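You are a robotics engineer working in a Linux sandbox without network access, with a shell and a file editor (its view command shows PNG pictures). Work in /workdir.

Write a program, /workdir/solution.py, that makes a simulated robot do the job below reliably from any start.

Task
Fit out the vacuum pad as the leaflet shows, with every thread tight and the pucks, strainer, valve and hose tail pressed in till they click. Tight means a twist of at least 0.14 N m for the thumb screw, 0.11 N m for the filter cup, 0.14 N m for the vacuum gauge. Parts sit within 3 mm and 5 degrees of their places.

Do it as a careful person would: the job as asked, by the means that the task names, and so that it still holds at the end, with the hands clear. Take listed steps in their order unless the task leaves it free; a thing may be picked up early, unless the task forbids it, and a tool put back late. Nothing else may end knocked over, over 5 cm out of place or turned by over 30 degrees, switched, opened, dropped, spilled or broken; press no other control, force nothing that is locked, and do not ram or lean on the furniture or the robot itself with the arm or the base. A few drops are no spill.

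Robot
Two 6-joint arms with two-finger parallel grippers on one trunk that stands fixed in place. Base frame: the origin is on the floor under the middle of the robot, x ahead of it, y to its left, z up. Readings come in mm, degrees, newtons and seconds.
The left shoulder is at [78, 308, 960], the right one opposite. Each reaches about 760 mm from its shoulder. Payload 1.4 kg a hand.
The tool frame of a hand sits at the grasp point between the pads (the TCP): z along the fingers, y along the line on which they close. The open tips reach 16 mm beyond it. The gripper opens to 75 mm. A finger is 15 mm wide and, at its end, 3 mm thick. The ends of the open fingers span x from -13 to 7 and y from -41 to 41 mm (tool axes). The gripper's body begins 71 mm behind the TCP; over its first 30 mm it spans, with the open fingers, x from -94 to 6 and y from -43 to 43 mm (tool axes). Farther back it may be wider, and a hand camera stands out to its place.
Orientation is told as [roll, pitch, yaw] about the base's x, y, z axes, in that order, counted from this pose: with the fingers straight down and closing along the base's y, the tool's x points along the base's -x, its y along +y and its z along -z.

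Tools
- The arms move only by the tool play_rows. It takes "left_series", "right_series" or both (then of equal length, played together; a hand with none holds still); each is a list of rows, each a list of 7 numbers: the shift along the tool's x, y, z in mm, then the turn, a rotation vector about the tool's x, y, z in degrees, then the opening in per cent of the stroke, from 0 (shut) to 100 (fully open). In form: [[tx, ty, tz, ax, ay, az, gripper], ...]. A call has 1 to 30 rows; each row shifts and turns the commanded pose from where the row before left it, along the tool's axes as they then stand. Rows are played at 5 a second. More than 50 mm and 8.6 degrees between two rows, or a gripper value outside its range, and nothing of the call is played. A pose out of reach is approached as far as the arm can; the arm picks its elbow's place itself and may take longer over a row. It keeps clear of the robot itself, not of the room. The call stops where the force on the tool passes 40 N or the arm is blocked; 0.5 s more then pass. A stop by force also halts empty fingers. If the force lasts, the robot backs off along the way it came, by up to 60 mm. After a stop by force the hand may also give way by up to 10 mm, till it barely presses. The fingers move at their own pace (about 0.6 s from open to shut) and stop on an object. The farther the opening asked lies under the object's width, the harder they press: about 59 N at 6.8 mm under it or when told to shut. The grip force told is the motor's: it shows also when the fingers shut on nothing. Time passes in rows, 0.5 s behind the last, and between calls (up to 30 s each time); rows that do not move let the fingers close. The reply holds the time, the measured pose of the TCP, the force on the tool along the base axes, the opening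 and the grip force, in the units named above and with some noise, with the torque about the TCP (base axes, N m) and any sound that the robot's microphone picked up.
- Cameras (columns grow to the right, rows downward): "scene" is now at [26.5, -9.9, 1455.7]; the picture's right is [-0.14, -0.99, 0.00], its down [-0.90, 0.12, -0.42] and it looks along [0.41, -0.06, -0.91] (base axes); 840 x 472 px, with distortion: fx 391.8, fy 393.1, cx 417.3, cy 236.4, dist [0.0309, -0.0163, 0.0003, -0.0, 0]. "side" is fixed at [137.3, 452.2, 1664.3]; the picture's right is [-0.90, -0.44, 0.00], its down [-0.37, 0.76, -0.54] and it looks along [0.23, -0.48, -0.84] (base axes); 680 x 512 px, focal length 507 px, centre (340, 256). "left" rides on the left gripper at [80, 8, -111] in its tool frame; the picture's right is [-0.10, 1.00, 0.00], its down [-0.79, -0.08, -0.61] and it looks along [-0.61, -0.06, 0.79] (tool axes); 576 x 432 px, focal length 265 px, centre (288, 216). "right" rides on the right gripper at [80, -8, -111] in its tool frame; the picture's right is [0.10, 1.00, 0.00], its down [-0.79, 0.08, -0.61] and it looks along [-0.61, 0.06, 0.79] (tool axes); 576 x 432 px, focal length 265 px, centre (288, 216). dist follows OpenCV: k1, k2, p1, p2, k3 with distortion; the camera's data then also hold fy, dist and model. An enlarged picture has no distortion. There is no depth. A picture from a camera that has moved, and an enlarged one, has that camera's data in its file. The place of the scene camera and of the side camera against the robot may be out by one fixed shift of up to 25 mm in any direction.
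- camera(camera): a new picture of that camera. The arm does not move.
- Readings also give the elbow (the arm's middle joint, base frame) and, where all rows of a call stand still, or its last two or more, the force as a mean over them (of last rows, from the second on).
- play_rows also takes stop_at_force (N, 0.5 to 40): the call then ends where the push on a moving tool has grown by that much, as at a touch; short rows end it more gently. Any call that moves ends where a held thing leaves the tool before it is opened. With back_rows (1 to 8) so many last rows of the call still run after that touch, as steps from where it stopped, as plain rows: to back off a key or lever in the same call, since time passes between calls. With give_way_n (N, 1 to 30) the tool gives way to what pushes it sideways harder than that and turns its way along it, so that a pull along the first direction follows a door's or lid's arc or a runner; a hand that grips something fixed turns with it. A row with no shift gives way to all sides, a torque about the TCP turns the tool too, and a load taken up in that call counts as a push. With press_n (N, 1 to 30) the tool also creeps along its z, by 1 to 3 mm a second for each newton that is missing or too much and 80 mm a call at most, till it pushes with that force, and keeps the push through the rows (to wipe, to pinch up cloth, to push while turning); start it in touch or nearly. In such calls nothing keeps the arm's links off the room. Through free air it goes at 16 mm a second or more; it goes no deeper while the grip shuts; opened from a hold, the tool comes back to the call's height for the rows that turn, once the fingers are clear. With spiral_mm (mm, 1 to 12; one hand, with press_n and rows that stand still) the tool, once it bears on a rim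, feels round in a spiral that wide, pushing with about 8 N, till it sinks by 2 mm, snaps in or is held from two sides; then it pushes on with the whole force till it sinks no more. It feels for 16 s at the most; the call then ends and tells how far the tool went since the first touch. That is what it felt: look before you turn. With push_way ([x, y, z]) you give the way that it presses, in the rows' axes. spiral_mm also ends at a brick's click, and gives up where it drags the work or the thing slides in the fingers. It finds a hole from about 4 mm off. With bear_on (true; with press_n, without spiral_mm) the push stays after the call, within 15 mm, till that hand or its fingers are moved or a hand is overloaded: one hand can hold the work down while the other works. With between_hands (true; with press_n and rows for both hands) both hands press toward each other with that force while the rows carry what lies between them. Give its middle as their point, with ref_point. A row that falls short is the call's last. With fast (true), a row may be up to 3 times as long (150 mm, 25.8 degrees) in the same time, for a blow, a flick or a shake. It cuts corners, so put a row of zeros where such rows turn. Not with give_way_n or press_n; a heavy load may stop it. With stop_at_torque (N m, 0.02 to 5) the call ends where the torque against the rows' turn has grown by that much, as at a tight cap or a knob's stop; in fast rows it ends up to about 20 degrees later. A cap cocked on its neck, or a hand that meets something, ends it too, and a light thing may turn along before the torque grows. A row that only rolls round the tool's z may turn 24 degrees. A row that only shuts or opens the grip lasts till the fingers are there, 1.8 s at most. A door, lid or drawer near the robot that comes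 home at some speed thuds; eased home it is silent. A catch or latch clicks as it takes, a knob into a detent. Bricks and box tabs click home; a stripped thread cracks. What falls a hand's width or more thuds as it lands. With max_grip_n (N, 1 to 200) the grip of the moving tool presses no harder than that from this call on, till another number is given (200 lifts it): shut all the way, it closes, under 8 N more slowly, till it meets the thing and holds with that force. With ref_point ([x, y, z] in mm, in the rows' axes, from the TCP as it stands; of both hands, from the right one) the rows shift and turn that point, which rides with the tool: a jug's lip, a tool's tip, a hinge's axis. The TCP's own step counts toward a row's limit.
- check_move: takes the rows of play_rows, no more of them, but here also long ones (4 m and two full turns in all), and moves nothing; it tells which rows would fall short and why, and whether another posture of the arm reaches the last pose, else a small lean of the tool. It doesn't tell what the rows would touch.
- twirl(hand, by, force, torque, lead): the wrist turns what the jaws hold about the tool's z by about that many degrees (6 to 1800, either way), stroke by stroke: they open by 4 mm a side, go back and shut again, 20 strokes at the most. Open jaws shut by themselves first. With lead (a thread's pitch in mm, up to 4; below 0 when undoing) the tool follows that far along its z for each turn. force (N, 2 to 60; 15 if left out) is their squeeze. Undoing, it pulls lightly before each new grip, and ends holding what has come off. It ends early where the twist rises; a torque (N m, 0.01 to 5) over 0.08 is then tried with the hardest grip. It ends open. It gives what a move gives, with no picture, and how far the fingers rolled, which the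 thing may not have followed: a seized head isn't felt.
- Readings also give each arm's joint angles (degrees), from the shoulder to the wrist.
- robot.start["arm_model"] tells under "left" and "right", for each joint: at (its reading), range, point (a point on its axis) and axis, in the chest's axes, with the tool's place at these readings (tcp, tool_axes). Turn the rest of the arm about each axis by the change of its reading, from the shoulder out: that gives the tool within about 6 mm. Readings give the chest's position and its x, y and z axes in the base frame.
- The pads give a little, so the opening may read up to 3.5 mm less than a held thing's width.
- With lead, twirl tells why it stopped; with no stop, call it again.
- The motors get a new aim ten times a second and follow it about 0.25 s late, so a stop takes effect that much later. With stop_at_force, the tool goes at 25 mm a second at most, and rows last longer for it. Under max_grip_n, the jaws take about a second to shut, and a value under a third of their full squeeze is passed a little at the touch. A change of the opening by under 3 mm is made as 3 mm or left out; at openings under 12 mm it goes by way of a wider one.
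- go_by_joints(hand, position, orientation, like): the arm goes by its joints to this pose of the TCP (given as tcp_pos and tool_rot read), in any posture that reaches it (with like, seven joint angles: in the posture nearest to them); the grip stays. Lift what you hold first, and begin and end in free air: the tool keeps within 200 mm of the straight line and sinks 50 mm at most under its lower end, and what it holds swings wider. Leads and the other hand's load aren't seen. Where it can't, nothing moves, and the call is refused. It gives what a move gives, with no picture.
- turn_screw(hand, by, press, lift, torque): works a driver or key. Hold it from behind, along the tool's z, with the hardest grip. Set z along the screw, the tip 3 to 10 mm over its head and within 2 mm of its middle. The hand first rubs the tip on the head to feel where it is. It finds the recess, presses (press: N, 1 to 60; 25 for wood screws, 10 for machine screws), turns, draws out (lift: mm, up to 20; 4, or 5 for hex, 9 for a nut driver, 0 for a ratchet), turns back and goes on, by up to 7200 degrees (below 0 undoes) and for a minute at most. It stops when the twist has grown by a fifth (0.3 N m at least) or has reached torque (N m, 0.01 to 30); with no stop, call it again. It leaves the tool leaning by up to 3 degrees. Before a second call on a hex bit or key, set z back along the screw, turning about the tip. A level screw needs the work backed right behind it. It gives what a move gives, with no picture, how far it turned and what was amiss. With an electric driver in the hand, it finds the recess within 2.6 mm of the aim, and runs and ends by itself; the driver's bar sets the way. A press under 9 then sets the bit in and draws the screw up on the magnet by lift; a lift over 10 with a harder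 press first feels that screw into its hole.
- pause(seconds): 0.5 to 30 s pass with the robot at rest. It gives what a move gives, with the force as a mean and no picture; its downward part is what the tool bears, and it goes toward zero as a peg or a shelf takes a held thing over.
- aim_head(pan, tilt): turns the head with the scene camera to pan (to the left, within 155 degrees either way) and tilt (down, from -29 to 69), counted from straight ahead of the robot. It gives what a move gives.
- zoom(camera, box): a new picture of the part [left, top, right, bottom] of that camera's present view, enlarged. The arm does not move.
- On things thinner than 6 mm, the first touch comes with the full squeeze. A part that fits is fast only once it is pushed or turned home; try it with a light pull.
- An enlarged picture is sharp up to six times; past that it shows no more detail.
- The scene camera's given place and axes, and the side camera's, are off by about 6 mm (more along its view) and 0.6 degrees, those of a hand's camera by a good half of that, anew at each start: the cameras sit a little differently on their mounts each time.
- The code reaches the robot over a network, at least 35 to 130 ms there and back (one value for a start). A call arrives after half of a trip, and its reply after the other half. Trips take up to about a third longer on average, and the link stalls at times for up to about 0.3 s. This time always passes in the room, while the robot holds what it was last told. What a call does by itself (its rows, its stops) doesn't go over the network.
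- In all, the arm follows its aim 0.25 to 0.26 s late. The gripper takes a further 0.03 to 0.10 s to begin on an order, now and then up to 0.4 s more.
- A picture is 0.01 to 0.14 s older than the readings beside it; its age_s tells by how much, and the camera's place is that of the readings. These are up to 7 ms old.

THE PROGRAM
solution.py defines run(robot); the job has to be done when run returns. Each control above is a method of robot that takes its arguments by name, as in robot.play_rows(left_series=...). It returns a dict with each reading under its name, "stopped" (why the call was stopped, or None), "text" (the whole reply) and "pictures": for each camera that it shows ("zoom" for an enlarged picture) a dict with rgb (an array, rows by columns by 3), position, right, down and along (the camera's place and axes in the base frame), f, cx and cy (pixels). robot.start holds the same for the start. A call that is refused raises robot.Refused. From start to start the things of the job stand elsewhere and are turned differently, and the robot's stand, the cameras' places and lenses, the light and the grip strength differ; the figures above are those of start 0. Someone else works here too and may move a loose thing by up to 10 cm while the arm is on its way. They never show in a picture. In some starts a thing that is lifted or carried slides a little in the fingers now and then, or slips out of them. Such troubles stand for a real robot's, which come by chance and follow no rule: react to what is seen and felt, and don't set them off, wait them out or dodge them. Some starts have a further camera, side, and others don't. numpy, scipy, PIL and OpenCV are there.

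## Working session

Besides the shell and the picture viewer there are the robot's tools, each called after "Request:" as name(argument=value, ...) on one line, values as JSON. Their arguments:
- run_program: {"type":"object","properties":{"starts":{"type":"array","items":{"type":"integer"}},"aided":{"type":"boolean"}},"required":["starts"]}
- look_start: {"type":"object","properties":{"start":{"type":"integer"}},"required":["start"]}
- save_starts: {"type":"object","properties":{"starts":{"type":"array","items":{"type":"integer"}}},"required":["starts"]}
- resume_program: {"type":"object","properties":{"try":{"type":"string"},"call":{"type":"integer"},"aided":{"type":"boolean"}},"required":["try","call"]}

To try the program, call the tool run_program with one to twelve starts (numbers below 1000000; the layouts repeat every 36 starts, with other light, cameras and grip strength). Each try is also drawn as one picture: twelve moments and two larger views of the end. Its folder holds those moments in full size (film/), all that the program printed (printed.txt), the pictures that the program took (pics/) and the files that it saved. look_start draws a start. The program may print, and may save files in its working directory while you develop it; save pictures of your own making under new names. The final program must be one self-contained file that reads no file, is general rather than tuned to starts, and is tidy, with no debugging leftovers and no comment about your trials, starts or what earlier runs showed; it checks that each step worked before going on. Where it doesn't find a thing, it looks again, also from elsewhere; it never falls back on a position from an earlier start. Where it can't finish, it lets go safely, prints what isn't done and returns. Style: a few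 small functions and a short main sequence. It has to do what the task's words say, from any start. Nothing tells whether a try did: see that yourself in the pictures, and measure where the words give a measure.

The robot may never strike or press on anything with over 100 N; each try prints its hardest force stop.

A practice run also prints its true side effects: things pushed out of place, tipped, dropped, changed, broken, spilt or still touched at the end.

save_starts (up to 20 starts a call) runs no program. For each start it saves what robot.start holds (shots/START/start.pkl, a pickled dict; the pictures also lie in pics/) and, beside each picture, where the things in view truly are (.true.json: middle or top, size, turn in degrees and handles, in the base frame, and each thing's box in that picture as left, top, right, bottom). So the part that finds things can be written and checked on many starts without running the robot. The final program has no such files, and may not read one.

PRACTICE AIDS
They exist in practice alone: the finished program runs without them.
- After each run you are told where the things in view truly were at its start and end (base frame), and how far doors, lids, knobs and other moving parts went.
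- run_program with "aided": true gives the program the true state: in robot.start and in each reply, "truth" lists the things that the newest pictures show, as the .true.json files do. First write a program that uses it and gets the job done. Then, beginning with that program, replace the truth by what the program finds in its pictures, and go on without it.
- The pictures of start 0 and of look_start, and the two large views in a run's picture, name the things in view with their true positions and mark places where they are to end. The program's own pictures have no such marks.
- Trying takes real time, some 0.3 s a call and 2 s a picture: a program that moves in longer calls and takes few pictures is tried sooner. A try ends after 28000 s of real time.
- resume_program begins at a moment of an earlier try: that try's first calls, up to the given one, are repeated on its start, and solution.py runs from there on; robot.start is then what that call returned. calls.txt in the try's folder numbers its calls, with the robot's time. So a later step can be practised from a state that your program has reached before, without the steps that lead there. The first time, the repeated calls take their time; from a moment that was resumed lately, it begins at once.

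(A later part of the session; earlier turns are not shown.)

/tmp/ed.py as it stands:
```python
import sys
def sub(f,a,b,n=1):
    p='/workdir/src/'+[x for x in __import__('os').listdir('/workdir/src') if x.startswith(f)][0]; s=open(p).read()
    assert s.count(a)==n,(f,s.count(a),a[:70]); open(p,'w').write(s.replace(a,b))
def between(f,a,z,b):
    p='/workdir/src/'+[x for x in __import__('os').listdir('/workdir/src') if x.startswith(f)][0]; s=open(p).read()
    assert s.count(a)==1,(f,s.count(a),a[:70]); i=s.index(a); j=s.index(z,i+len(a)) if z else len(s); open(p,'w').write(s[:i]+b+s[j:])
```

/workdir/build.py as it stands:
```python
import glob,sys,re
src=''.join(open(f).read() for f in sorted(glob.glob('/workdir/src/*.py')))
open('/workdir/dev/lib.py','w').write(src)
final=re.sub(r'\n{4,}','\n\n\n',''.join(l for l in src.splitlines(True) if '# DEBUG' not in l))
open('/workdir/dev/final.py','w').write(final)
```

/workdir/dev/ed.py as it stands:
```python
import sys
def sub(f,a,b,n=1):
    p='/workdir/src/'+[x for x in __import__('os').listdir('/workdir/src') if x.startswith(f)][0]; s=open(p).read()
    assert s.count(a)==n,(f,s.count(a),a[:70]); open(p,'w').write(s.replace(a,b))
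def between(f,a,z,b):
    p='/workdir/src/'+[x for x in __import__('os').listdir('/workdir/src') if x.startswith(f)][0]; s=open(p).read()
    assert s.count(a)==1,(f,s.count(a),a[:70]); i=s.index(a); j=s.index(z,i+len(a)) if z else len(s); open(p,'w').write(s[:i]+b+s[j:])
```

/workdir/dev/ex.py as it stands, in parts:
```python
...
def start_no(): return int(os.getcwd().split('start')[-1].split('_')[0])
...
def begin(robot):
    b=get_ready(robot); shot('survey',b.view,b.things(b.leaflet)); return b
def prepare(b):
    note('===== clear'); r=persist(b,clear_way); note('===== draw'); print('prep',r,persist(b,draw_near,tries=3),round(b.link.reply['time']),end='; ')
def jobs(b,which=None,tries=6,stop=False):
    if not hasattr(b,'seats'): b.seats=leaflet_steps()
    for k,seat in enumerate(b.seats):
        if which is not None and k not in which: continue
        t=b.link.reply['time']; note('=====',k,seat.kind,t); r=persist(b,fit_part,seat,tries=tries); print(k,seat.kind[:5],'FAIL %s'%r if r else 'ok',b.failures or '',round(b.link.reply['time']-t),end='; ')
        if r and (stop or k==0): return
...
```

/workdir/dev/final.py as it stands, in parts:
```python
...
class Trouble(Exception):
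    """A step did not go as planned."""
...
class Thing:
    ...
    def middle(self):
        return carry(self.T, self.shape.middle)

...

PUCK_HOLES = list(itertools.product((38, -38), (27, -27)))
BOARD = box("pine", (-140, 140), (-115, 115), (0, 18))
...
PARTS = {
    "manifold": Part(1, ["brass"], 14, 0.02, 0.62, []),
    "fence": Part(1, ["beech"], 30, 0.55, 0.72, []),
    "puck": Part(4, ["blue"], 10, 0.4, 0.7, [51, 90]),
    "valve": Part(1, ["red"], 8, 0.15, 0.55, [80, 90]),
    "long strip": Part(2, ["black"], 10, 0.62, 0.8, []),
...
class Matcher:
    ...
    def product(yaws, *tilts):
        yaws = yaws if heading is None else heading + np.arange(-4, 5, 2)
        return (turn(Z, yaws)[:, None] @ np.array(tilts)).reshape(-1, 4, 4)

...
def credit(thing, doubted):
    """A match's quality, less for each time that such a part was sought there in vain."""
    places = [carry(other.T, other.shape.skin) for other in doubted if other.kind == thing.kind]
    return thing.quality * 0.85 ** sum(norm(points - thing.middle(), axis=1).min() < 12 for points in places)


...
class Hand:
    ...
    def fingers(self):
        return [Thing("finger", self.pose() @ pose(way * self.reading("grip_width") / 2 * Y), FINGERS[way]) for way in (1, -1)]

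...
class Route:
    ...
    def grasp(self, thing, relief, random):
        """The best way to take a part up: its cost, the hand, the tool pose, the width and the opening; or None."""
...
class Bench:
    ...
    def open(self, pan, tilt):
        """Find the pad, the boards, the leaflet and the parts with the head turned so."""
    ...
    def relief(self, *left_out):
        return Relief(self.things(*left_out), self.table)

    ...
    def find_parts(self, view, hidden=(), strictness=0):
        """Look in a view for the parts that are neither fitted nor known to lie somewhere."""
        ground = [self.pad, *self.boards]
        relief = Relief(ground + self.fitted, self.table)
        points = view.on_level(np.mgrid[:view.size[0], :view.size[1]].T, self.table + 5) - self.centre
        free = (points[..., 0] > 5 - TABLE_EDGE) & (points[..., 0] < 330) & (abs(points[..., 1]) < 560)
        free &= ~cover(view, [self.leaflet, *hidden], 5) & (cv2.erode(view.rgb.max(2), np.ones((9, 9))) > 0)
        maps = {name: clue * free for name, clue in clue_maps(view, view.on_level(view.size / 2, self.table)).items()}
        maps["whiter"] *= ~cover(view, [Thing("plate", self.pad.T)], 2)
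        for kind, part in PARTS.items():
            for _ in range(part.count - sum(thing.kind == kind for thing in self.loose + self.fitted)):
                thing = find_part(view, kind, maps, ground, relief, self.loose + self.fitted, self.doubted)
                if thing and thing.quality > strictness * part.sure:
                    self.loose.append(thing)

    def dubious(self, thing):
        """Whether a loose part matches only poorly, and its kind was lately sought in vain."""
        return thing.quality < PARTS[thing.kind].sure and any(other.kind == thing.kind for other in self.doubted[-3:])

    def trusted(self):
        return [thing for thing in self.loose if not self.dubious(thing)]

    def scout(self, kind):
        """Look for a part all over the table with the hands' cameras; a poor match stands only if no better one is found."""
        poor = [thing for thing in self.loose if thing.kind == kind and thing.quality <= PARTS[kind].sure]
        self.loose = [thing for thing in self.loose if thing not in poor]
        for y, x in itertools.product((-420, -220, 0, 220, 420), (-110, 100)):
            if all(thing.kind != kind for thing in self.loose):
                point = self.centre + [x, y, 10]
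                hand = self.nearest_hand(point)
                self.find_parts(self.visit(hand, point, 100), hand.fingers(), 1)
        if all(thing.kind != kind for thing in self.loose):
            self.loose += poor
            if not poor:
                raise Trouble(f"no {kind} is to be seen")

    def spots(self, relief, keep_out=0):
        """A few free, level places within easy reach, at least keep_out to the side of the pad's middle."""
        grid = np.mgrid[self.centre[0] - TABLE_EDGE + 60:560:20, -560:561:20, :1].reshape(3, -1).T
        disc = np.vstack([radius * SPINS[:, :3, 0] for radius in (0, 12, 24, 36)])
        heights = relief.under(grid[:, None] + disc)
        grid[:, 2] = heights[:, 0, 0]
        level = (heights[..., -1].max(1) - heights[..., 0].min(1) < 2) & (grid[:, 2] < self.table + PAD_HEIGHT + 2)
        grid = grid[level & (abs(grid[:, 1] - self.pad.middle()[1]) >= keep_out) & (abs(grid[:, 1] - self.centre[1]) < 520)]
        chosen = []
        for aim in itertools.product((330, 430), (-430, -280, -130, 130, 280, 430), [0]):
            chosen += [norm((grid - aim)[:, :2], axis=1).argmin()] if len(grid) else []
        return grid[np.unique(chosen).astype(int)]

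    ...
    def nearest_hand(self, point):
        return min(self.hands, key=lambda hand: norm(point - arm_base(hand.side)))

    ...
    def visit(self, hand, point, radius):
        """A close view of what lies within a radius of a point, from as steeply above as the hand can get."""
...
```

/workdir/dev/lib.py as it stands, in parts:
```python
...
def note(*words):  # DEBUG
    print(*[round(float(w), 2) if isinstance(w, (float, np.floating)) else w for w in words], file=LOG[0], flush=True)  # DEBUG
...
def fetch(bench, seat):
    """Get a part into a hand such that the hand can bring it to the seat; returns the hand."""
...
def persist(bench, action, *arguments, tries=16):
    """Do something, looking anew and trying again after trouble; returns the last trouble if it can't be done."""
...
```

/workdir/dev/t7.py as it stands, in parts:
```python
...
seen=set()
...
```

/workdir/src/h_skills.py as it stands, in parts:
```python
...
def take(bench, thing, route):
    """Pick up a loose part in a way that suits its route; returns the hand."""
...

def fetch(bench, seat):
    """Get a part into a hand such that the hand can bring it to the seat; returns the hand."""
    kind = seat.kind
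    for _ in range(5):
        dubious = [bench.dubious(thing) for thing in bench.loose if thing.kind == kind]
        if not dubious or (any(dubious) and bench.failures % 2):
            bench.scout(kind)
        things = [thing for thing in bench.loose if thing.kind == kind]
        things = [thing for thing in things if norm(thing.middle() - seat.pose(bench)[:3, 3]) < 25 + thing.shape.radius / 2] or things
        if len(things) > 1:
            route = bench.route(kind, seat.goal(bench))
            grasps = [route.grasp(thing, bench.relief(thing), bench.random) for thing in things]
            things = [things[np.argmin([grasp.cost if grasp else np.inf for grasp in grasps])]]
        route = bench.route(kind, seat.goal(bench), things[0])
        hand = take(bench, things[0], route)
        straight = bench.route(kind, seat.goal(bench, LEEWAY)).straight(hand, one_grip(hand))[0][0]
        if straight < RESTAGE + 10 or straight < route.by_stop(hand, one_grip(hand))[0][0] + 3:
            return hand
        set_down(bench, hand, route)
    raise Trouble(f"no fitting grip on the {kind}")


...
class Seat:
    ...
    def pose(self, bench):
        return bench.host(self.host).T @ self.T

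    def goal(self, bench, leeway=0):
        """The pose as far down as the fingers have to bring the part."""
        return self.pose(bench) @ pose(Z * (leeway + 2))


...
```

```bash
cd /workdir; cp dev/final_071.py solution.py; grep -h "substance\| seen\|found\|TROUBLE" runs/074_start37/log.txt | tail -52 | cut -c1-110; echo; grep -h "found long\|substance\| seen\|TROUBLE" runs/074_start38/log.txt | cut -c1-110
```

```text
found cup 0.45 [385.9 -81.1  35.8] 89.88
 substance 0.49
 seen cup 0.3 14.27 [ 1.4  3.6 -0.1] 90.02
TROUBLE the cup is not where it was 361.5
found fence 0.58 [543.1 291.7  30. ] 0.29
found long strip 0.7 [543.1 472.6  24.2] 0.57
found screw 0.43 [ 404.7 -209.3   27.2] 0.17
found strainer 0.59 [ 404.4 -154.1   18.4] 0.07
found cup 0.45 [385.8 -81.1  35.9] 89.91
 substance 0.36
 seen cartridge 0.21 8.25 [6.4 8.3 0.1] 90.0
TROUBLE the cartridge is not where it was 389.1
found fence 0.58 [543.1 291.7  30. ] 0.28
found long strip 0.7 [542.7 472.2  24.7] 0.61
found screw 0.43 [ 404.7 -209.3   27.2] 0.12
found strainer 0.6 [ 404.4 -154.1   18.4] 0.08
found cartridge 0.58 [492.8 446.7  27.1] 89.95
 substance 0.3
 seen cartridge 0.19 8.14 [-20.    7.   -0.1] 90.0
TROUBLE the cartridge is not where it was 411.7
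found fence 0.58 [543.1 291.7  30.1] 0.29
found long strip 0.7 [543.1 472.6  24.2] 0.54
found screw 0.43 [ 404.7 -209.3   27.2] 0.17
found strainer 0.59 [ 404.4 -154.1   18.4] 0.07
found cartridge 0.54 [424.7 -75.9  27.4] 90.57
 substance 0.3
 seen cartridge 0.17 8.58 [19.5  2.8 -0.4] 90.0
TROUBLE the cartridge is not where it was 439.9
found fence 0.58 [543.1 291.7  30. ] 0.28
found long strip 0.7 [543.1 472.6  24.2] 0.56
found screw 0.43 [ 404.7 -209.3   27.2] 0.17
found strainer 0.6 [ 404.4 -154.1   18.4] 0.08
found cartridge 0.56 [529.  446.8  27. ] 89.78
 substance 0.3
 seen cartridge 0.21 7.92 [-30.4   5.9  -0. ] 90.05
TROUBLE the cartridge is not where it was 464.4
found fence 0.58 [543.1 291.7  30.1] 0.26
found long strip 0.7 [543.1 472.6  24.2] 0.55
found screw 0.43 [ 404.7 -209.3   27.2] 0.16
found strainer 0.59 [ 404.4 -154.1   18.4] 0.07
found cartridge 0.51 [445.8 272.9  27. ] 89.91
 substance 0.34
 seen cartridge 0.19 6.72 [ 4.1  7.3 -1.1] 89.9
TROUBLE the cartridge is not where it was 491.7
found fence 0.58 [543.1 291.7  30.1] 0.29
found long strip 0.7 [543.1 472.6  24.2] 0.57
found screw 0.43 [ 404.7 -209.3   27.2] 0.16
found strainer 0.6 [ 404.4 -154.1   18.4] 0.08
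found cartridge 0.5 [492.8 446.7  27.2] 89.91
 substance 0.3
 seen cartridge 0.21 6.85 [ 4.4 10.   9.3] 67.63
TROUBLE the cartridge is not where it was 515.3

found long strip 0.88 [521.2 280.7  24.6] 0.59
found long strip 0.7 [526.1 362.3   6.1] 1.72
found long strip 0.68 [523.3 361.8   6.3] 1.69
 substance 1
 seen puck 0.85 9.72 [ 0.9 -1.4 -0. ] 0.01
 substance 1
 seen puck 0.82 9.84 [0.2 0.9 0.1] 0.07
 substance 1
 seen strainer 0.85 9.59 [-0.7  1.9  0. ] 0.03
 substance 1
 seen strainer 0.86 9.83 [ 0.  -0.9 -0. ] 0.08
```

```bash
cd /workdir; cat > solution.py <<'E'
import sys; sys.path.insert(0,'/workdir/dev')
from ex import *
@safe
def run(robot):
    b=begin(robot); prepare(b)
    if start_no()==38:
        jobs(b,[8,9],tries=16)
    else:
        jobs(b,[0,13],tries=16)
        print('cup',persist(b,lambda b: fetch(b,b.seats[14]) and None),b.failures)
        persist(b,stand_back,tries=2)
E
```

```text
(no output)
```

Request:
run_program(starts=[38,37], aided=true)

```text
start 38: the program ran to its end; ended at 775 s after 517 calls; force stops 0; side effects: none; picture: runs/075_start38/film.png
truly, at the start (base frame, mm): vacuum pad middle [471.0, -39.0, 758.0], turned -87.0 degrees; long seal strip middle [501.0, 367.0, 757.0], turned 104.0 degrees; long seal strip middle [493.0, 285.0, 764.0], turned 93.0 degrees; short seal strip middle [427.0, 195.0, 764.0], turned -1.0 degrees; short seal strip middle [510.0, 198.0, 764.0], turned -90.0 degrees; wooden fence middle [296.0, 325.0, 764.0], turned 83.0 degrees; manifold block middle [501.0, -380.0, 778.0], turned -180.0 degrees; filter cartridge middle [479.0, -223.0, 770.0], turned 38.0 degrees; thumb screw middle [370.0, -350.0, 767.0], turned -90.0 degrees; thumb screw middle [397.0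, -480.0, 748.0], turned -106.0 degrees; bronze strainer middle [370.0, -295.0, 758.0], turned -90.0 degrees; support puck middle [383.0, 358.0, 757.0], turned 120.0 degrees; support puck middle [389.0, 417.0, 748.0], turned -27.0 degrees; support puck middle [328.0, 168.0, 748.0], turned -97.0 degrees; support puck middle [370.0, 165.0, 757.0], turned -90.0 degrees; filter cup middle [522.0, -240.0, 778.0], turned -90.0 degrees
truly, at the end (base frame, mm): vacuum pad middle [363.0, -38.0, 758.0], turned -87.0 degrees; long seal strip middle [350.0, -50.0, 779.0], turned 93.0 degrees; long seal strip middle [343.0, 70.0, 779.0], turned 93.0 degrees; short seal strip middle [427.0, 194.0, 764.0], turned -1.0 degrees; short seal strip middle [510.0, 197.0, 764.0], turned -90.0 degrees; wooden fence middle [296.0, 325.0, 764.0], turned 83.0 degrees; manifold block middle [501.0, -380.0, 778.0], turned -180.0 degrees; filter cartridge middle [479.0, -223.0, 770.0], turned 38.0 degrees; thumb screw middle [370.0, -350.0, 767.0], turned -90.0 degrees; thumb screw middle [397.0, -480.0, 748.0], turned -106.0 degrees; bronze strainer middle [370.0, -295.0, 758.0], turned -90.0 degrees; support puck middle [383.0, 364.0, 747.0], turned 130.0 degrees; support puck middle [389.0, 417.0, 748.0], turned -27.0 degrees; support puck middle [328.0, 168.0, 748.0], turned -97.0 degrees; support puck middle [370.0, 164.0, 757.0], turned -90.0 degrees; filter cup middle [522.0, -240.0, 778.0], turned -90.0 degrees
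prep None None 143; Trying again, as the long strip is not where it was
8 long  ok 1 125; Trying again, as no long strip is to be seen
9 long  ok 1 507; cpu 247

start 37: the program ran to its end; ended at 414 s after 273 calls; force stops 0; side effects: none; picture: runs/075_start37/film.png
truly, at the start (base frame, mm): vacuum pad middle [530.0, 110.0, 758.0], turned -90.0 degrees; long seal strip middle [560.0, 480.0, 764.0], turned -90.0 degrees; long seal strip middle [560.0, 436.0, 764.0], turned -90.0 degrees; short seal strip middle [503.0, 408.0, 764.0], turned -94.0 degrees; short seal strip middle [428.0, 266.0, 746.0], turned 92.0 degrees; wooden fence middle [560.0, 300.0, 770.0], turned 0.0 degrees; manifold block middle [560.0, -211.0, 778.0], turned -90.0 degrees; filter cartridge middle [453.0, -142.0, 770.0], turned 97.0 degrees; thumb screw middle [420.0, -200.0, 767.0], turned -90.0 degrees; thumb screw middle [504.0, -321.0, 748.0], turned -82.0 degrees; bronze strainer middle [420.0, -145.0, 758.0], turned -90.0 degrees; support puck middle [397.0, 529.0, 748.0], turned -126.0 degrees; support puck middle [420.0, 465.0, 757.0], turned -179.0 degrees; support puck middle [353.0, 455.0, 748.0], turned 41.0 degrees; support puck middle [569.0, 533.0, 748.0], turned 101.0 degrees; filter cup middle [542.0, -112.0, 778.0], turned 75.0 degrees
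truly, at the end (base frame, mm): vacuum pad middle [406.0, 109.0, 758.0], turned -89.0 degrees; long seal strip middle [560.0, 480.0, 764.0], turned -90.0 degrees; long seal strip middle [560.0, 436.0, 764.0], turned -90.0 degrees; short seal strip middle [503.0, 408.0, 764.0], turned -94.0 degrees; short seal strip middle [428.0, 266.0, 746.0], turned 92.0 degrees; wooden fence middle [560.0, 300.0, 770.0], turned 0.0 degrees; manifold block middle [393.0, 47.0, 780.0], turned -89.0 degrees; filter cartridge middle [365.0, 48.0, 802.0], turned 112.0 degrees; thumb screw middle [420.0, -200.0, 767.0], turned -90.0 degrees; thumb screw middle [504.0, -321.0, 748.0], turned -82.0 degrees; bronze strainer middle [420.0, -145.0, 758.0], turned -90.0 degrees; support puck middle [397.0, 529.0, 748.0], turned -126.0 degrees; support puck middle [420.0, 465.0, 757.0], turned -179.0 degrees; support puck middle [353.0, 455.0, 748.0], turned 41.0 degrees; support puck middle [569.0, 533.0, 748.0], turned 101.0 degrees; filter cup middle [408.0, -395.0, 760.0], turned -133.0 degrees
prep None None 186; 0 manif ok  48; Trying again, as the cartridge is not where it was
13 cartr ok 1 104; Trying again, as the cup is not where it was
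cup None 1
cpu 128
```

```bash
cd /workdir; cp dev/final_071.py solution.py
```

```text
(no output)
```

```bash
cd /workdir; grep -n "=====\|found\|substance\| seen\|TROUBLE\|^take\|awkward\|shove\|set down\|#[0-9]* \(insp\|hov\)" runs/075_start38/log.txt | sed -n 19,90p | cut -c1-120
```

```text
22:===== clear
23:===== draw
27:found long strip 0.67 [529.2 362.4   6.8] 2.57
29:===== 8 long strip 143.4
31:   #3 inspect
32: substance 1
33: seen long strip 0.92 6.44 [ 1.4 -0.4 -0.2] 0.19
34:take long strip left 3.76 3.38 tilt 0.13 12 28
35:   #4 hover
36: substance 0.3
37: seen long strip 0.03 3.7 [-12.   11.4  -0. ] 0.15
38:TROUBLE the long strip is not where it was 162.8
39:found long strip 0.88 [462.2 316.8  24.4] 0.74
40:found long strip 0.68 [526.8 362.5   5.9] 1.76
43:   #6 inspect
44: substance 1
45: seen long strip 0.9 6.11 [1.9 0.2 0.1] 0.81
46:take long strip left 3.86 3.48 tilt 0.46 12 28
47:   #7 hover
48: substance 1
49: seen long strip 0.87 6.47 [0.3 0.6 0. ] 0.33
95:===== 9 long strip 268.0
98:TROUBLE no long strip is to be seen 337.1
100:found long strip 0.69 [519.7 361.7   5.7] 1.34
104:   #12 inspect
105: substance 1
106: seen long strip 0.7 6.22 [2.1 5.5 1.4] 1.25
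107:take long strip left 6.83 5.87 tilt 10.08 12 28
108:   #13 hover
109: substance 1
110: seen long strip 0.68 6.28 [-4.4  0.   0. ] 1.37
118:set down 39.36 [379.6  21.8 804.5] tilt 60.5 30.0
125:   #14 inspect
126: substance 1
127: seen long strip 0.83 6.36 [6.6 3.4 0.2] 0.25
128:take long strip right 3.62 3.23 tilt 0.18 12 28
129:   #15 hover
130: substance 1
131: seen long strip 0.75 5.97 [ 1.8 -1.5  0. ] 0.64
137:set down 29.9 [365.7 -13.3 804.2] tilt 60.0 150.0
140:found long strip 0.82 [366.    4.6  43.8] 4.97
142:   #16 inspect
143: substance 1
144: seen long strip 0.9 6.17 [ 0.4 -0.   0.1] 4.62
145:take long strip right 3.52 3.13 tilt 0.61 12 28
146:   #17 hover
147: substance 1
148: seen long strip 0.74 4.54 [-0.2 -0.5  0.1] 4.58
156:set down 29.9 [367.7 -13.8 804.7] tilt 60.0 150.0
161:found long strip 0.81 [368.8  -5.9  43.3] 2.72
163:   #18 inspect
164: substance 1
165: seen long strip 0.88 6.5 [-0.1  0.7  0.1] 2.32
166:take long strip right 3.48 3.09 tilt 0.39 12 28
167:   #19 hover
168: substance 1
169: seen long strip 0.82 4.54 [ 1.3 -0.9 -0.1] 2.32
```

```bash
cd /workdir/dev; cat > p81.py <<'E'
from ed import *
between('g_','    def dubious(self, thing):','    def spots(','''    def trusted(self):
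        """The loose parts but for those that match only poorly and whose kind was lately sought in vain."""
        return [thing for thing in self.loose if thing.quality > PARTS[thing.kind].sure or not of_kind(thing.kind, self.doubted[-3:])]

    def scout(self, kind):
        """Look for a part all over the table with the hands' cameras; poor matches stand only if no good one is found."""
        poor = of_kind(kind, self.loose)
        self.loose = [thing for thing in self.loose if thing not in poor]
        for y, x in itertools.product((-420, -220, 0, 220, 420), (-110, 100)):
            point = self.centre + [x, y, 10]
            hand = self.nearest_hand(point)
            self.find_parts(self.visit(hand, point, 100), hand.fingers(), 1)
            if of_kind(kind, self.loose):
                return
        self.loose += poor
        if not poor:
            raise Trouble(f"no {kind} is to be seen")

''')
sub('g_','sum(thing.kind == kind for thing in self.loose + self.fitted)','len(of_kind(kind, self.loose + self.fitted))')
sub('b_','PUCK_HOLES = list(','''def of_kind(kind, things):
    return [thing for thing in things if thing.kind == kind]


PUCK_HOLES = list(''')
sub('d_','for other in doubted if other.kind == thing.kind]','for other in of_kind(thing.kind, doubted)]')
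between('h_','def fetch(bench, seat):','        hand = take(bench','''def choose(bench, seat):
    """The loose part to bring to a seat: one that lies on it already, else the handiest of those that are well seen."""
    kind = seat.kind
    if not of_kind(kind, bench.trusted() if bench.failures % 2 else bench.loose):
        bench.scout(kind)
    things = of_kind(kind, bench.loose)
    near = [thing for thing in things if norm(thing.middle() - seat.pose(bench)[:3, 3]) < 25 + thing.shape.radius / 2]
    things = near or of_kind(kind, bench.trusted()) or things
    if len(things) == 1:
        return things[0]
    route = bench.route(kind, seat.goal(bench))
    grasps = [route.grasp(thing, bench.relief(thing), bench.random) for thing in things]
    return things[np.argmin([grasp.cost if grasp else np.inf for grasp in grasps])]


def fetch(bench, seat):
    """Get a part into a hand such that the hand can bring it to the seat; returns the hand."""
    kind = seat.kind
    for _ in range(5):
        thing = choose(bench, seat)
        route = bench.route(kind, seat.goal(bench), thing)
''')
sub('h_','hand = take(bench, things[0], route)','hand = take(bench, thing, route)')
E
python3 p81.py && cd .. && python3 build.py && grep -n "dubious" src/*; sed -n '/^def choose/,/^# ---/p' src/h_skills.py; python3 -m pyflakes dev/final.py 2>&1 | head; python3 -c "import ast;ast.parse(open('dev/final.py').read())"; wc -l dev/final.py; grep -c "DEBUG\|note(" dev/final.py
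```

```text
def choose(bench, seat):
    """The loose part to bring to a seat: one that lies on it already, else the handiest of those that are well seen."""
    kind = seat.kind
    if not of_kind(kind, bench.trusted() if bench.failures % 2 else bench.loose):
        bench.scout(kind)
    things = of_kind(kind, bench.loose)
    near = [thing for thing in things if norm(thing.middle() - seat.pose(bench)[:3, 3]) < 25 + thing.shape.radius / 2]
    things = near or of_kind(kind, bench.trusted()) or things
    if len(things) == 1:
        return things[0]
    route = bench.route(kind, seat.goal(bench))
    grasps = [route.grasp(thing, bench.relief(thing), bench.random) for thing in things]
    return things[np.argmin([grasp.cost if grasp else np.inf for grasp in grasps])]


def fetch(bench, seat):
    """Get a part into a hand such that the hand can bring it to the seat; returns the hand."""
    kind = seat.kind
    for _ in range(5):
        thing = choose(bench, seat)
        route = bench.route(kind, seat.goal(bench), thing)
        hand = take(bench, thing, route)
        straight = bench.route(kind, seat.goal(bench, LEEWAY)).straight(hand, one_grip(hand))[0][0]
        if straight < RESTAGE + 10 or straight < route.by_stop(hand, one_grip(hand))[0][0] + 3:
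            return hand
        set_down(bench, hand, route)
    raise Trouble(f"no fitting grip on the {kind}")


# ---------------------------------------------------------------- fitting parts
python3.13: No module named pyflakes
2247 dev/final.py
0
```

```bash
cd /workdir; cp dev/final.py solution.py; cp dev/final.py dev/final_076.py; rm -rf dev/src_076; cp -r src dev/src_076; python3 -c "import solution; print('ok')"
```

```text
ok
```

Request:
run_program(starts=[42,43,44,45])

```text
start 42: the program ran to its end; ended at 2382 s after 1779 calls; force stops 0; side effects: none; picture: runs/076_start42/film.png
truly, at the start (base frame, mm): vacuum pad middle [521.0, -84.0, 758.0], turned -89.0 degrees; long seal strip middle [574.0, 140.0, 764.0], turned 84.0 degrees; long seal strip middle [560.0, 236.0, 764.0], turned -90.0 degrees; short seal strip middle [560.0, 192.0, 764.0], turned -90.0 degrees; short seal strip middle [383.0, 326.0, 746.0], turned -60.0 degrees; wooden fence middle [560.0, 100.0, 770.0], turned 0.0 degrees; manifold block middle [592.0, -422.0, 778.0], turned 98.0 degrees; filter cartridge middle [500.0, -237.0, 749.0], turned 2.0 degrees; thumb screw middle [415.0, -395.0, 767.0], turned -89.0 degrees; thumb screw middle [428.0, -526.0, 748.0], turned 67.0 degrees; bronze strainer middle [414.0, -340.0, 758.0], turned -89.0 degrees; support puck middle [482.0, 354.0, 748.0], turned -149.0 degrees; support puck middle [420.0, 215.0, 757.0], turned -90.0 degrees; support puck middle [420.0, 165.0, 757.0], turned -90.0 degrees; support puck middle [377.0, 185.0, 748.0], turned 21.0 degrees; filter cup middle [566.0, -283.0, 778.0], turned -89.0 degrees
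truly, at the end (base frame, mm): vacuum pad middle [397.0, -82.0, 757.0], turned -90.0 degrees; long seal strip middle [383.0, -94.0, 778.0], turned 90.0 degrees; long seal strip middle [383.0, 27.0, 778.0], turned -90.0 degrees; short seal strip middle [457.0, -34.0, 779.0], turned -180.0 degrees; short seal strip middle [307.0, -32.0, 777.0], turned 0.0 degrees; wooden fence middle [497.0, -34.0, 772.0], turned -90.0 degrees; manifold block middle [382.0, -144.0, 779.0], turned -90.0 degrees; filter cartridge middle [354.0, -143.0, 800.0], turned -60.0 degrees; thumb screw middle [423.0, -179.0, 774.0], turned -24.0 degrees; thumb screw middle [343.0, -179.0, 773.0], turned -101.0 degrees; bronze strainer middle [383.0, -34.0, 776.0], turned 151.0 degrees; support puck middle [421.0, -7.0, 776.0], turned 150.0 degrees; support puck middle [421.0, -61.0, 776.0], turned -149.0 degrees; support puck middle [345.0, -7.0, 775.0], turned 15.0 degrees; support puck middle [345.0, -61.0, 775.0], turned 7.0 degrees; filter cup middle [354.0, -142.0, 803.0], turned 121.0 degrees
Trying again, as the hose tail had to be shoved
Trying again, as the hose tail had to be shoved

start 43: the program ran to its end; ended at 2013 s after 1612 calls; force stops 0; side effects: none; picture: runs/076_start43/film.png
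truly, at the start (base frame, mm): vacuum pad middle [461.0, -81.0, 758.0], turned -92.0 degrees; long seal strip middle [278.0, 178.0, 746.0], turned -178.0 degrees; long seal strip middle [454.0, 299.0, 764.0], turned -105.0 degrees; short seal strip middle [460.0, 192.0, 764.0], turned -90.0 degrees; short seal strip middle [460.0, 148.0, 764.0], turned -90.0 degrees; wooden fence middle [460.0, 100.0, 770.0], turned 0.0 degrees; manifold block middle [460.0, -411.0, 778.0], turned -90.0 degrees; filter cartridge middle [378.0, -333.0, 770.0], turned -167.0 degrees; thumb screw middle [464.0, -502.0, 748.0], turned -51.0 degrees; thumb screw middle [274.0, -450.0, 748.0], turned -133.0 degrees; bronze strainer middle [320.0, -345.0, 758.0], turned -90.0 degrees; support puck middle [294.0, 353.0, 748.0], turned 150.0 degrees; support puck middle [339.0, 339.0, 748.0], turned -33.0 degrees; support puck middle [320.0, 165.0, 757.0], turned -90.0 degrees; support puck middle [320.0, 115.0, 757.0], turned -90.0 degrees; filter cup middle [459.0, -325.0, 778.0], turned 38.0 degrees
truly, at the end (base frame, mm): vacuum pad middle [388.0, -79.0, 758.0], turned -91.0 degrees; long seal strip middle [374.0, -91.0, 779.0], turned -91.0 degrees; long seal strip middle [377.0, 30.0, 779.0], turned -91.0 degrees; short seal strip middle [450.0, -33.0, 779.0], turned 179.0 degrees; short seal strip middle [300.0, -28.0, 779.0], turned 179.0 degrees; wooden fence middle [489.0, -33.0, 772.0], turned -91.0 degrees; manifold block middle [373.0, -140.0, 780.0], turned -92.0 degrees; filter cartridge middle [345.0, -138.0, 802.0], turned -124.0 degrees; thumb screw middle [412.0, -176.0, 775.0], turned 71.0 degrees; thumb screw middle [332.0, -175.0, 775.0], turned -59.0 degrees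; bronze strainer middle [375.0, -31.0, 777.0], turned -61.0 degrees; support puck middle [414.0, -5.0, 777.0], turned -16.0 degrees; support puck middle [337.0, -57.0, 777.0], turned -139.0 degrees; support puck middle [338.0, -3.0, 777.0], turned 44.0 degrees; support puck middle [413.0, -58.0, 777.0], turned 43.0 degrees; filter cup middle [345.0, -139.0, 804.0], turned 163.0 degrees

start 44: the program ran to its end; ended at 2530 s after 1893 calls; force stops 0; side effects: none; picture: runs/076_start44/film.png
truly, at the start (base frame, mm): vacuum pad middle [430.0, -90.0, 758.0], turned -90.0 degrees; long seal strip middle [429.0, 278.0, 764.0], turned -91.0 degrees; long seal strip middle [460.0, 236.0, 764.0], turned -90.0 degrees; short seal strip middle [460.0, 192.0, 764.0], turned -90.0 degrees; short seal strip middle [460.0, 148.0, 764.0], turned -90.0 degrees; wooden fence middle [460.0, 100.0, 770.0], turned 0.0 degrees; manifold block middle [509.0, -434.0, 778.0], turned -122.0 degrees; filter cartridge middle [382.0, -326.0, 770.0], turned -160.0 degrees; thumb screw middle [320.0, -400.0, 767.0], turned -90.0 degrees; thumb screw middle [320.0, -455.0, 767.0], turned -90.0 degrees; bronze strainer middle [320.0, -345.0, 758.0], turned -90.0 degrees; support puck middle [351.0, 319.0, 748.0], turned -167.0 degrees; support puck middle [398.0, 368.0, 748.0], turned -178.0 degrees; support puck middle [276.0, 77.0, 750.0], turned 90.0 degrees; support puck middle [253.0, 189.0, 748.0], turned 16.0 degrees; filter cup middle [428.0, -261.0, 778.0], turned 77.0 degrees
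truly, at the end (base frame, mm): vacuum pad middle [382.0, -90.0, 758.0], turned -90.0 degrees; long seal strip middle [369.0, 18.0, 779.0], turned -90.0 degrees; long seal strip middle [369.0, -102.0, 779.0], turned -90.0 degrees; short seal strip middle [443.0, -41.0, 779.0], turned -180.0 degrees; short seal strip middle [293.0, -42.0, 779.0], turned 180.0 degrees; wooden fence middle [482.0, -42.0, 772.0], turned -90.0 degrees; manifold block middle [368.0, -152.0, 780.0], turned -90.0 degrees; filter cartridge middle [340.0, -151.0, 802.0], turned -131.0 degrees; thumb screw middle [408.0, -187.0, 775.0], turned -71.0 degrees; thumb screw middle [328.0, -187.0, 775.0], turned -82.0 degrees; bronze strainer middle [368.0, -42.0, 777.0], turned 14.0 degrees; support puck middle [406.0, -69.0, 777.0], turned -62.0 degrees; support puck middle [406.0, -15.0, 777.0], turned 104.0 degrees; support puck middle [330.0, -15.0, 777.0], turned 11.0 degrees; support puck middle [330.0, -69.0, 777.0], turned 131.0 degrees; filter cup middle [340.0, -151.0, 804.0], turned 45.0 degrees
Trying again, as the screw is not where it was
Trying again, as stopped in row 4 (left hand): the held thing left the tool; the commanded pose is now the measured one
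Trying again, as the short strip does not go into the groove

start 45: the program ran to its end; ended at 2552 s after 1921 calls; force stops 0; side effects: none; picture: runs/076_start45/film.png
truly, at the start (base frame, mm): vacuum pad middle [380.0, -40.0, 758.0], turned -90.0 degrees; long seal strip middle [410.0, 330.0, 764.0], turned -90.0 degrees; long seal strip middle [410.0, 286.0, 764.0], turned -90.0 degrees; short seal strip middle [260.0, 250.0, 764.0], turned -110.0 degrees; short seal strip middle [410.0, 198.0, 764.0], turned -90.0 degrees; wooden fence middle [410.0, 150.0, 770.0], turned 0.0 degrees; manifold block middle [411.0, -441.0, 778.0], turned 19.0 degrees; filter cartridge middle [321.0, -208.0, 770.0], turned -96.0 degrees; thumb screw middle [270.0, -350.0, 767.0], turned -90.0 degrees; thumb screw middle [256.0, -481.0, 748.0], turned -94.0 degrees; bronze strainer middle [270.0, -295.0, 758.0], turned -90.0 degrees; support puck middle [233.0, 350.0, 747.0], turned 32.0 degrees; support puck middle [311.0, 399.0, 748.0], turned -18.0 degrees; support puck middle [251.0, 121.0, 757.0], turned -77.0 degrees; support puck middle [270.0, 165.0, 757.0], turned -90.0 degrees; filter cup middle [207.0, -214.0, 758.0], turned 57.0 degrees
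truly, at the end (base frame, mm): vacuum pad middle [380.0, -40.0, 758.0], turned -90.0 degrees; long seal strip middle [366.0, -53.0, 779.0], turned -90.0 degrees; long seal strip middle [367.0, 68.0, 779.0], turned -90.0 degrees; short seal strip middle [292.0, 7.0, 779.0], turned 180.0 degrees; short seal strip middle [441.0, 9.0, 779.0], turned 180.0 degrees; wooden fence middle [480.0, 8.0, 772.0], turned -90.0 degrees; manifold block middle [367.0, -102.0, 780.0], turned -90.0 degrees; filter cartridge middle [338.0, -101.0, 802.0], turned -67.0 degrees; thumb screw middle [406.0, -137.0, 775.0], turned 26.0 degrees; thumb screw middle [326.0, -137.0, 775.0], turned -97.0 degrees; bronze strainer middle [366.0, 8.0, 777.0], turned -1.0 degrees; support puck middle [328.0, -19.0, 777.0], turned -108.0 degrees; support puck middle [404.0, 35.0, 777.0], turned 162.0 degrees; support puck middle [404.0, -19.0, 777.0], turned 58.0 degrees; support puck middle [328.0, 35.0, 777.0], turned 179.0 degrees; filter cup middle [339.0, -101.0, 804.0], turned 104.0 degrees
Trying again, as the puck had to be shoved
Trying again, as the short strip does not go into the groove
Trying again, as the cup had to be shoved
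Trying again, as the cup had to be shoved
Trying again, as the cup is not where it was
```

```bash
cd /workdir; cat dev/endpics.py; ls runs/076_start42 runs/076_start42/film | head -40; python3 dev/endpics.py 13,11,9,7 runs/076_start42 runs/076_start43 runs/076_start44 runs/076_start45
```

```text
"""montage of hand close-ups of some tries, counted from the end: endpics.py 7,8,11 dir..."""
import sys,glob,os,cv2,numpy as np
ks=[int(k) for k in sys.argv[1].split(',')]; n=len(ks); rows=[]
for d in sys.argv[2:]:
    fs=sorted(glob.glob(d+'/pics/*_zoom.png'),key=lambda f:int(os.path.basename(f).split('_')[0]))
    ims=[cv2.resize(cv2.imread(fs[-k]),(1600//n,1200//n),interpolation=cv2.INTER_AREA) for k in ks]
    cv2.putText(ims[0],os.path.basename(d),(4,16),0,0.5,(0,255,255),1)
    rows.append(np.hstack(ims))
cv2.imwrite('pics/m.png',np.vstack(rows))
runs/076_start42:
calls.txt
film
film.png
pics
printed.txt
solution.py

runs/076_start42/film:
00_0s.png
01_58s.png
02_113s.png
03_233s.png
04_363s.png
05_553s.png
06_762s.png
07_940s.png
08_1161s.png
09_1587s.png
10_1950s.png
11_2382s.png
```

View /workdir/pics/m.png

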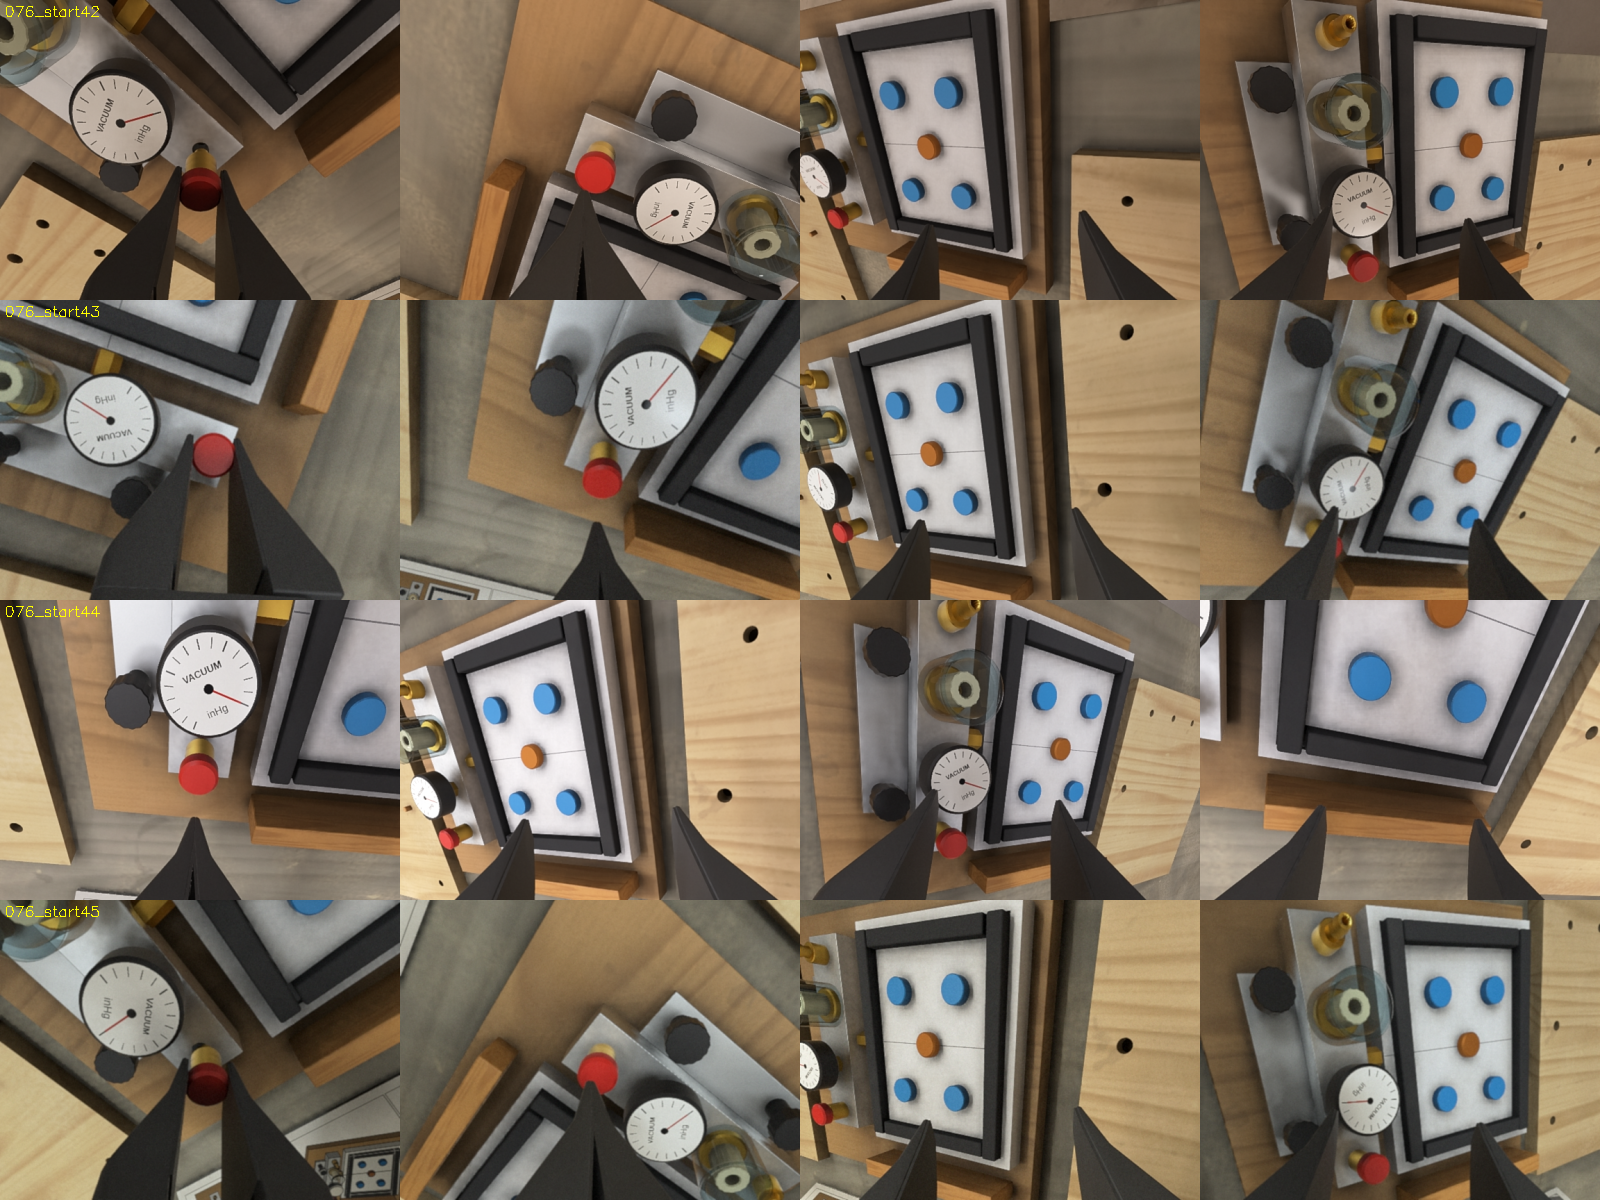

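View /workdir/runs/076_start42/film.png

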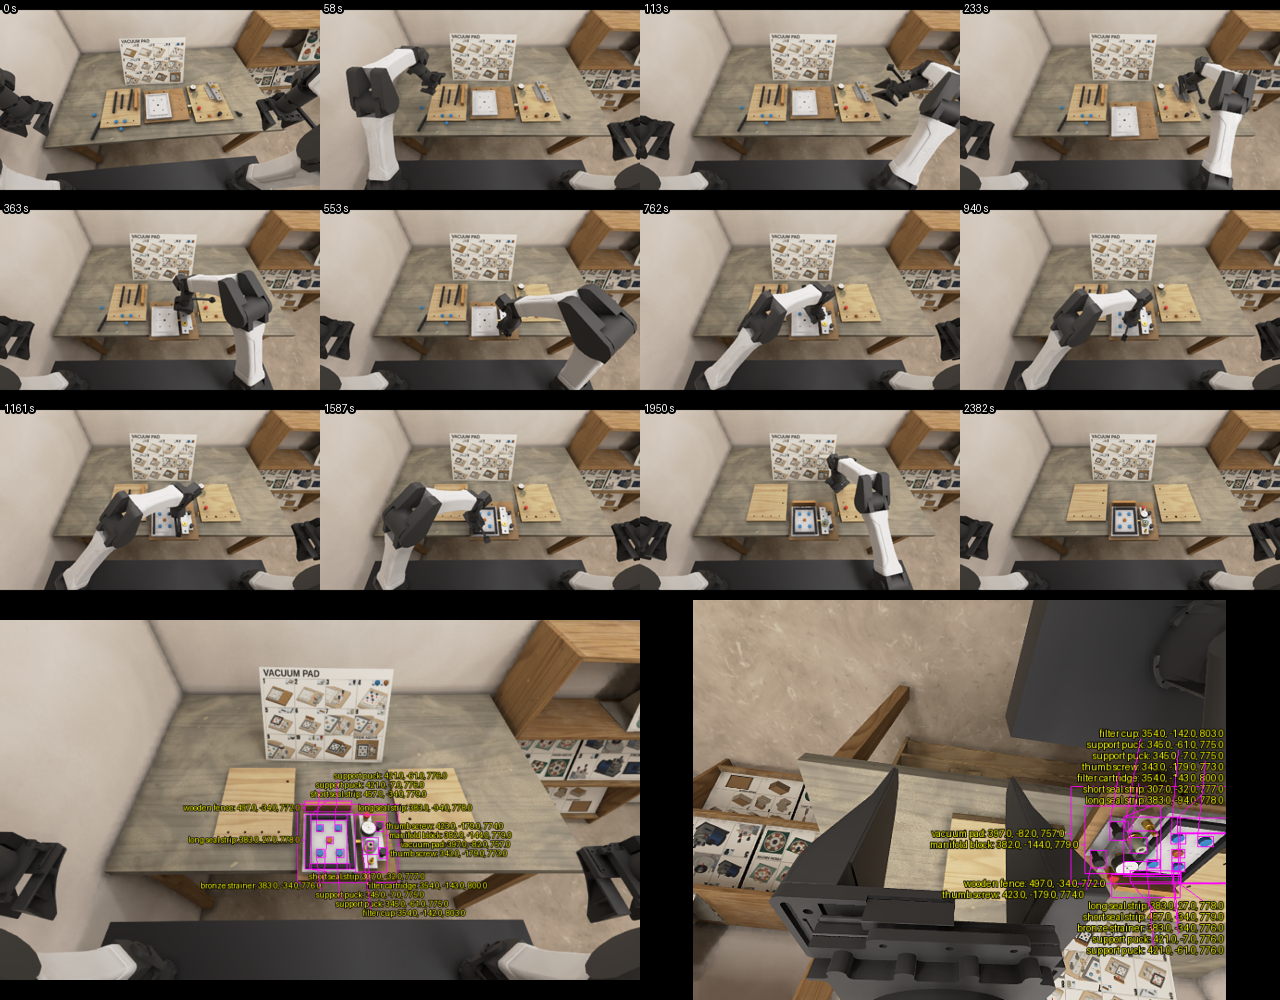

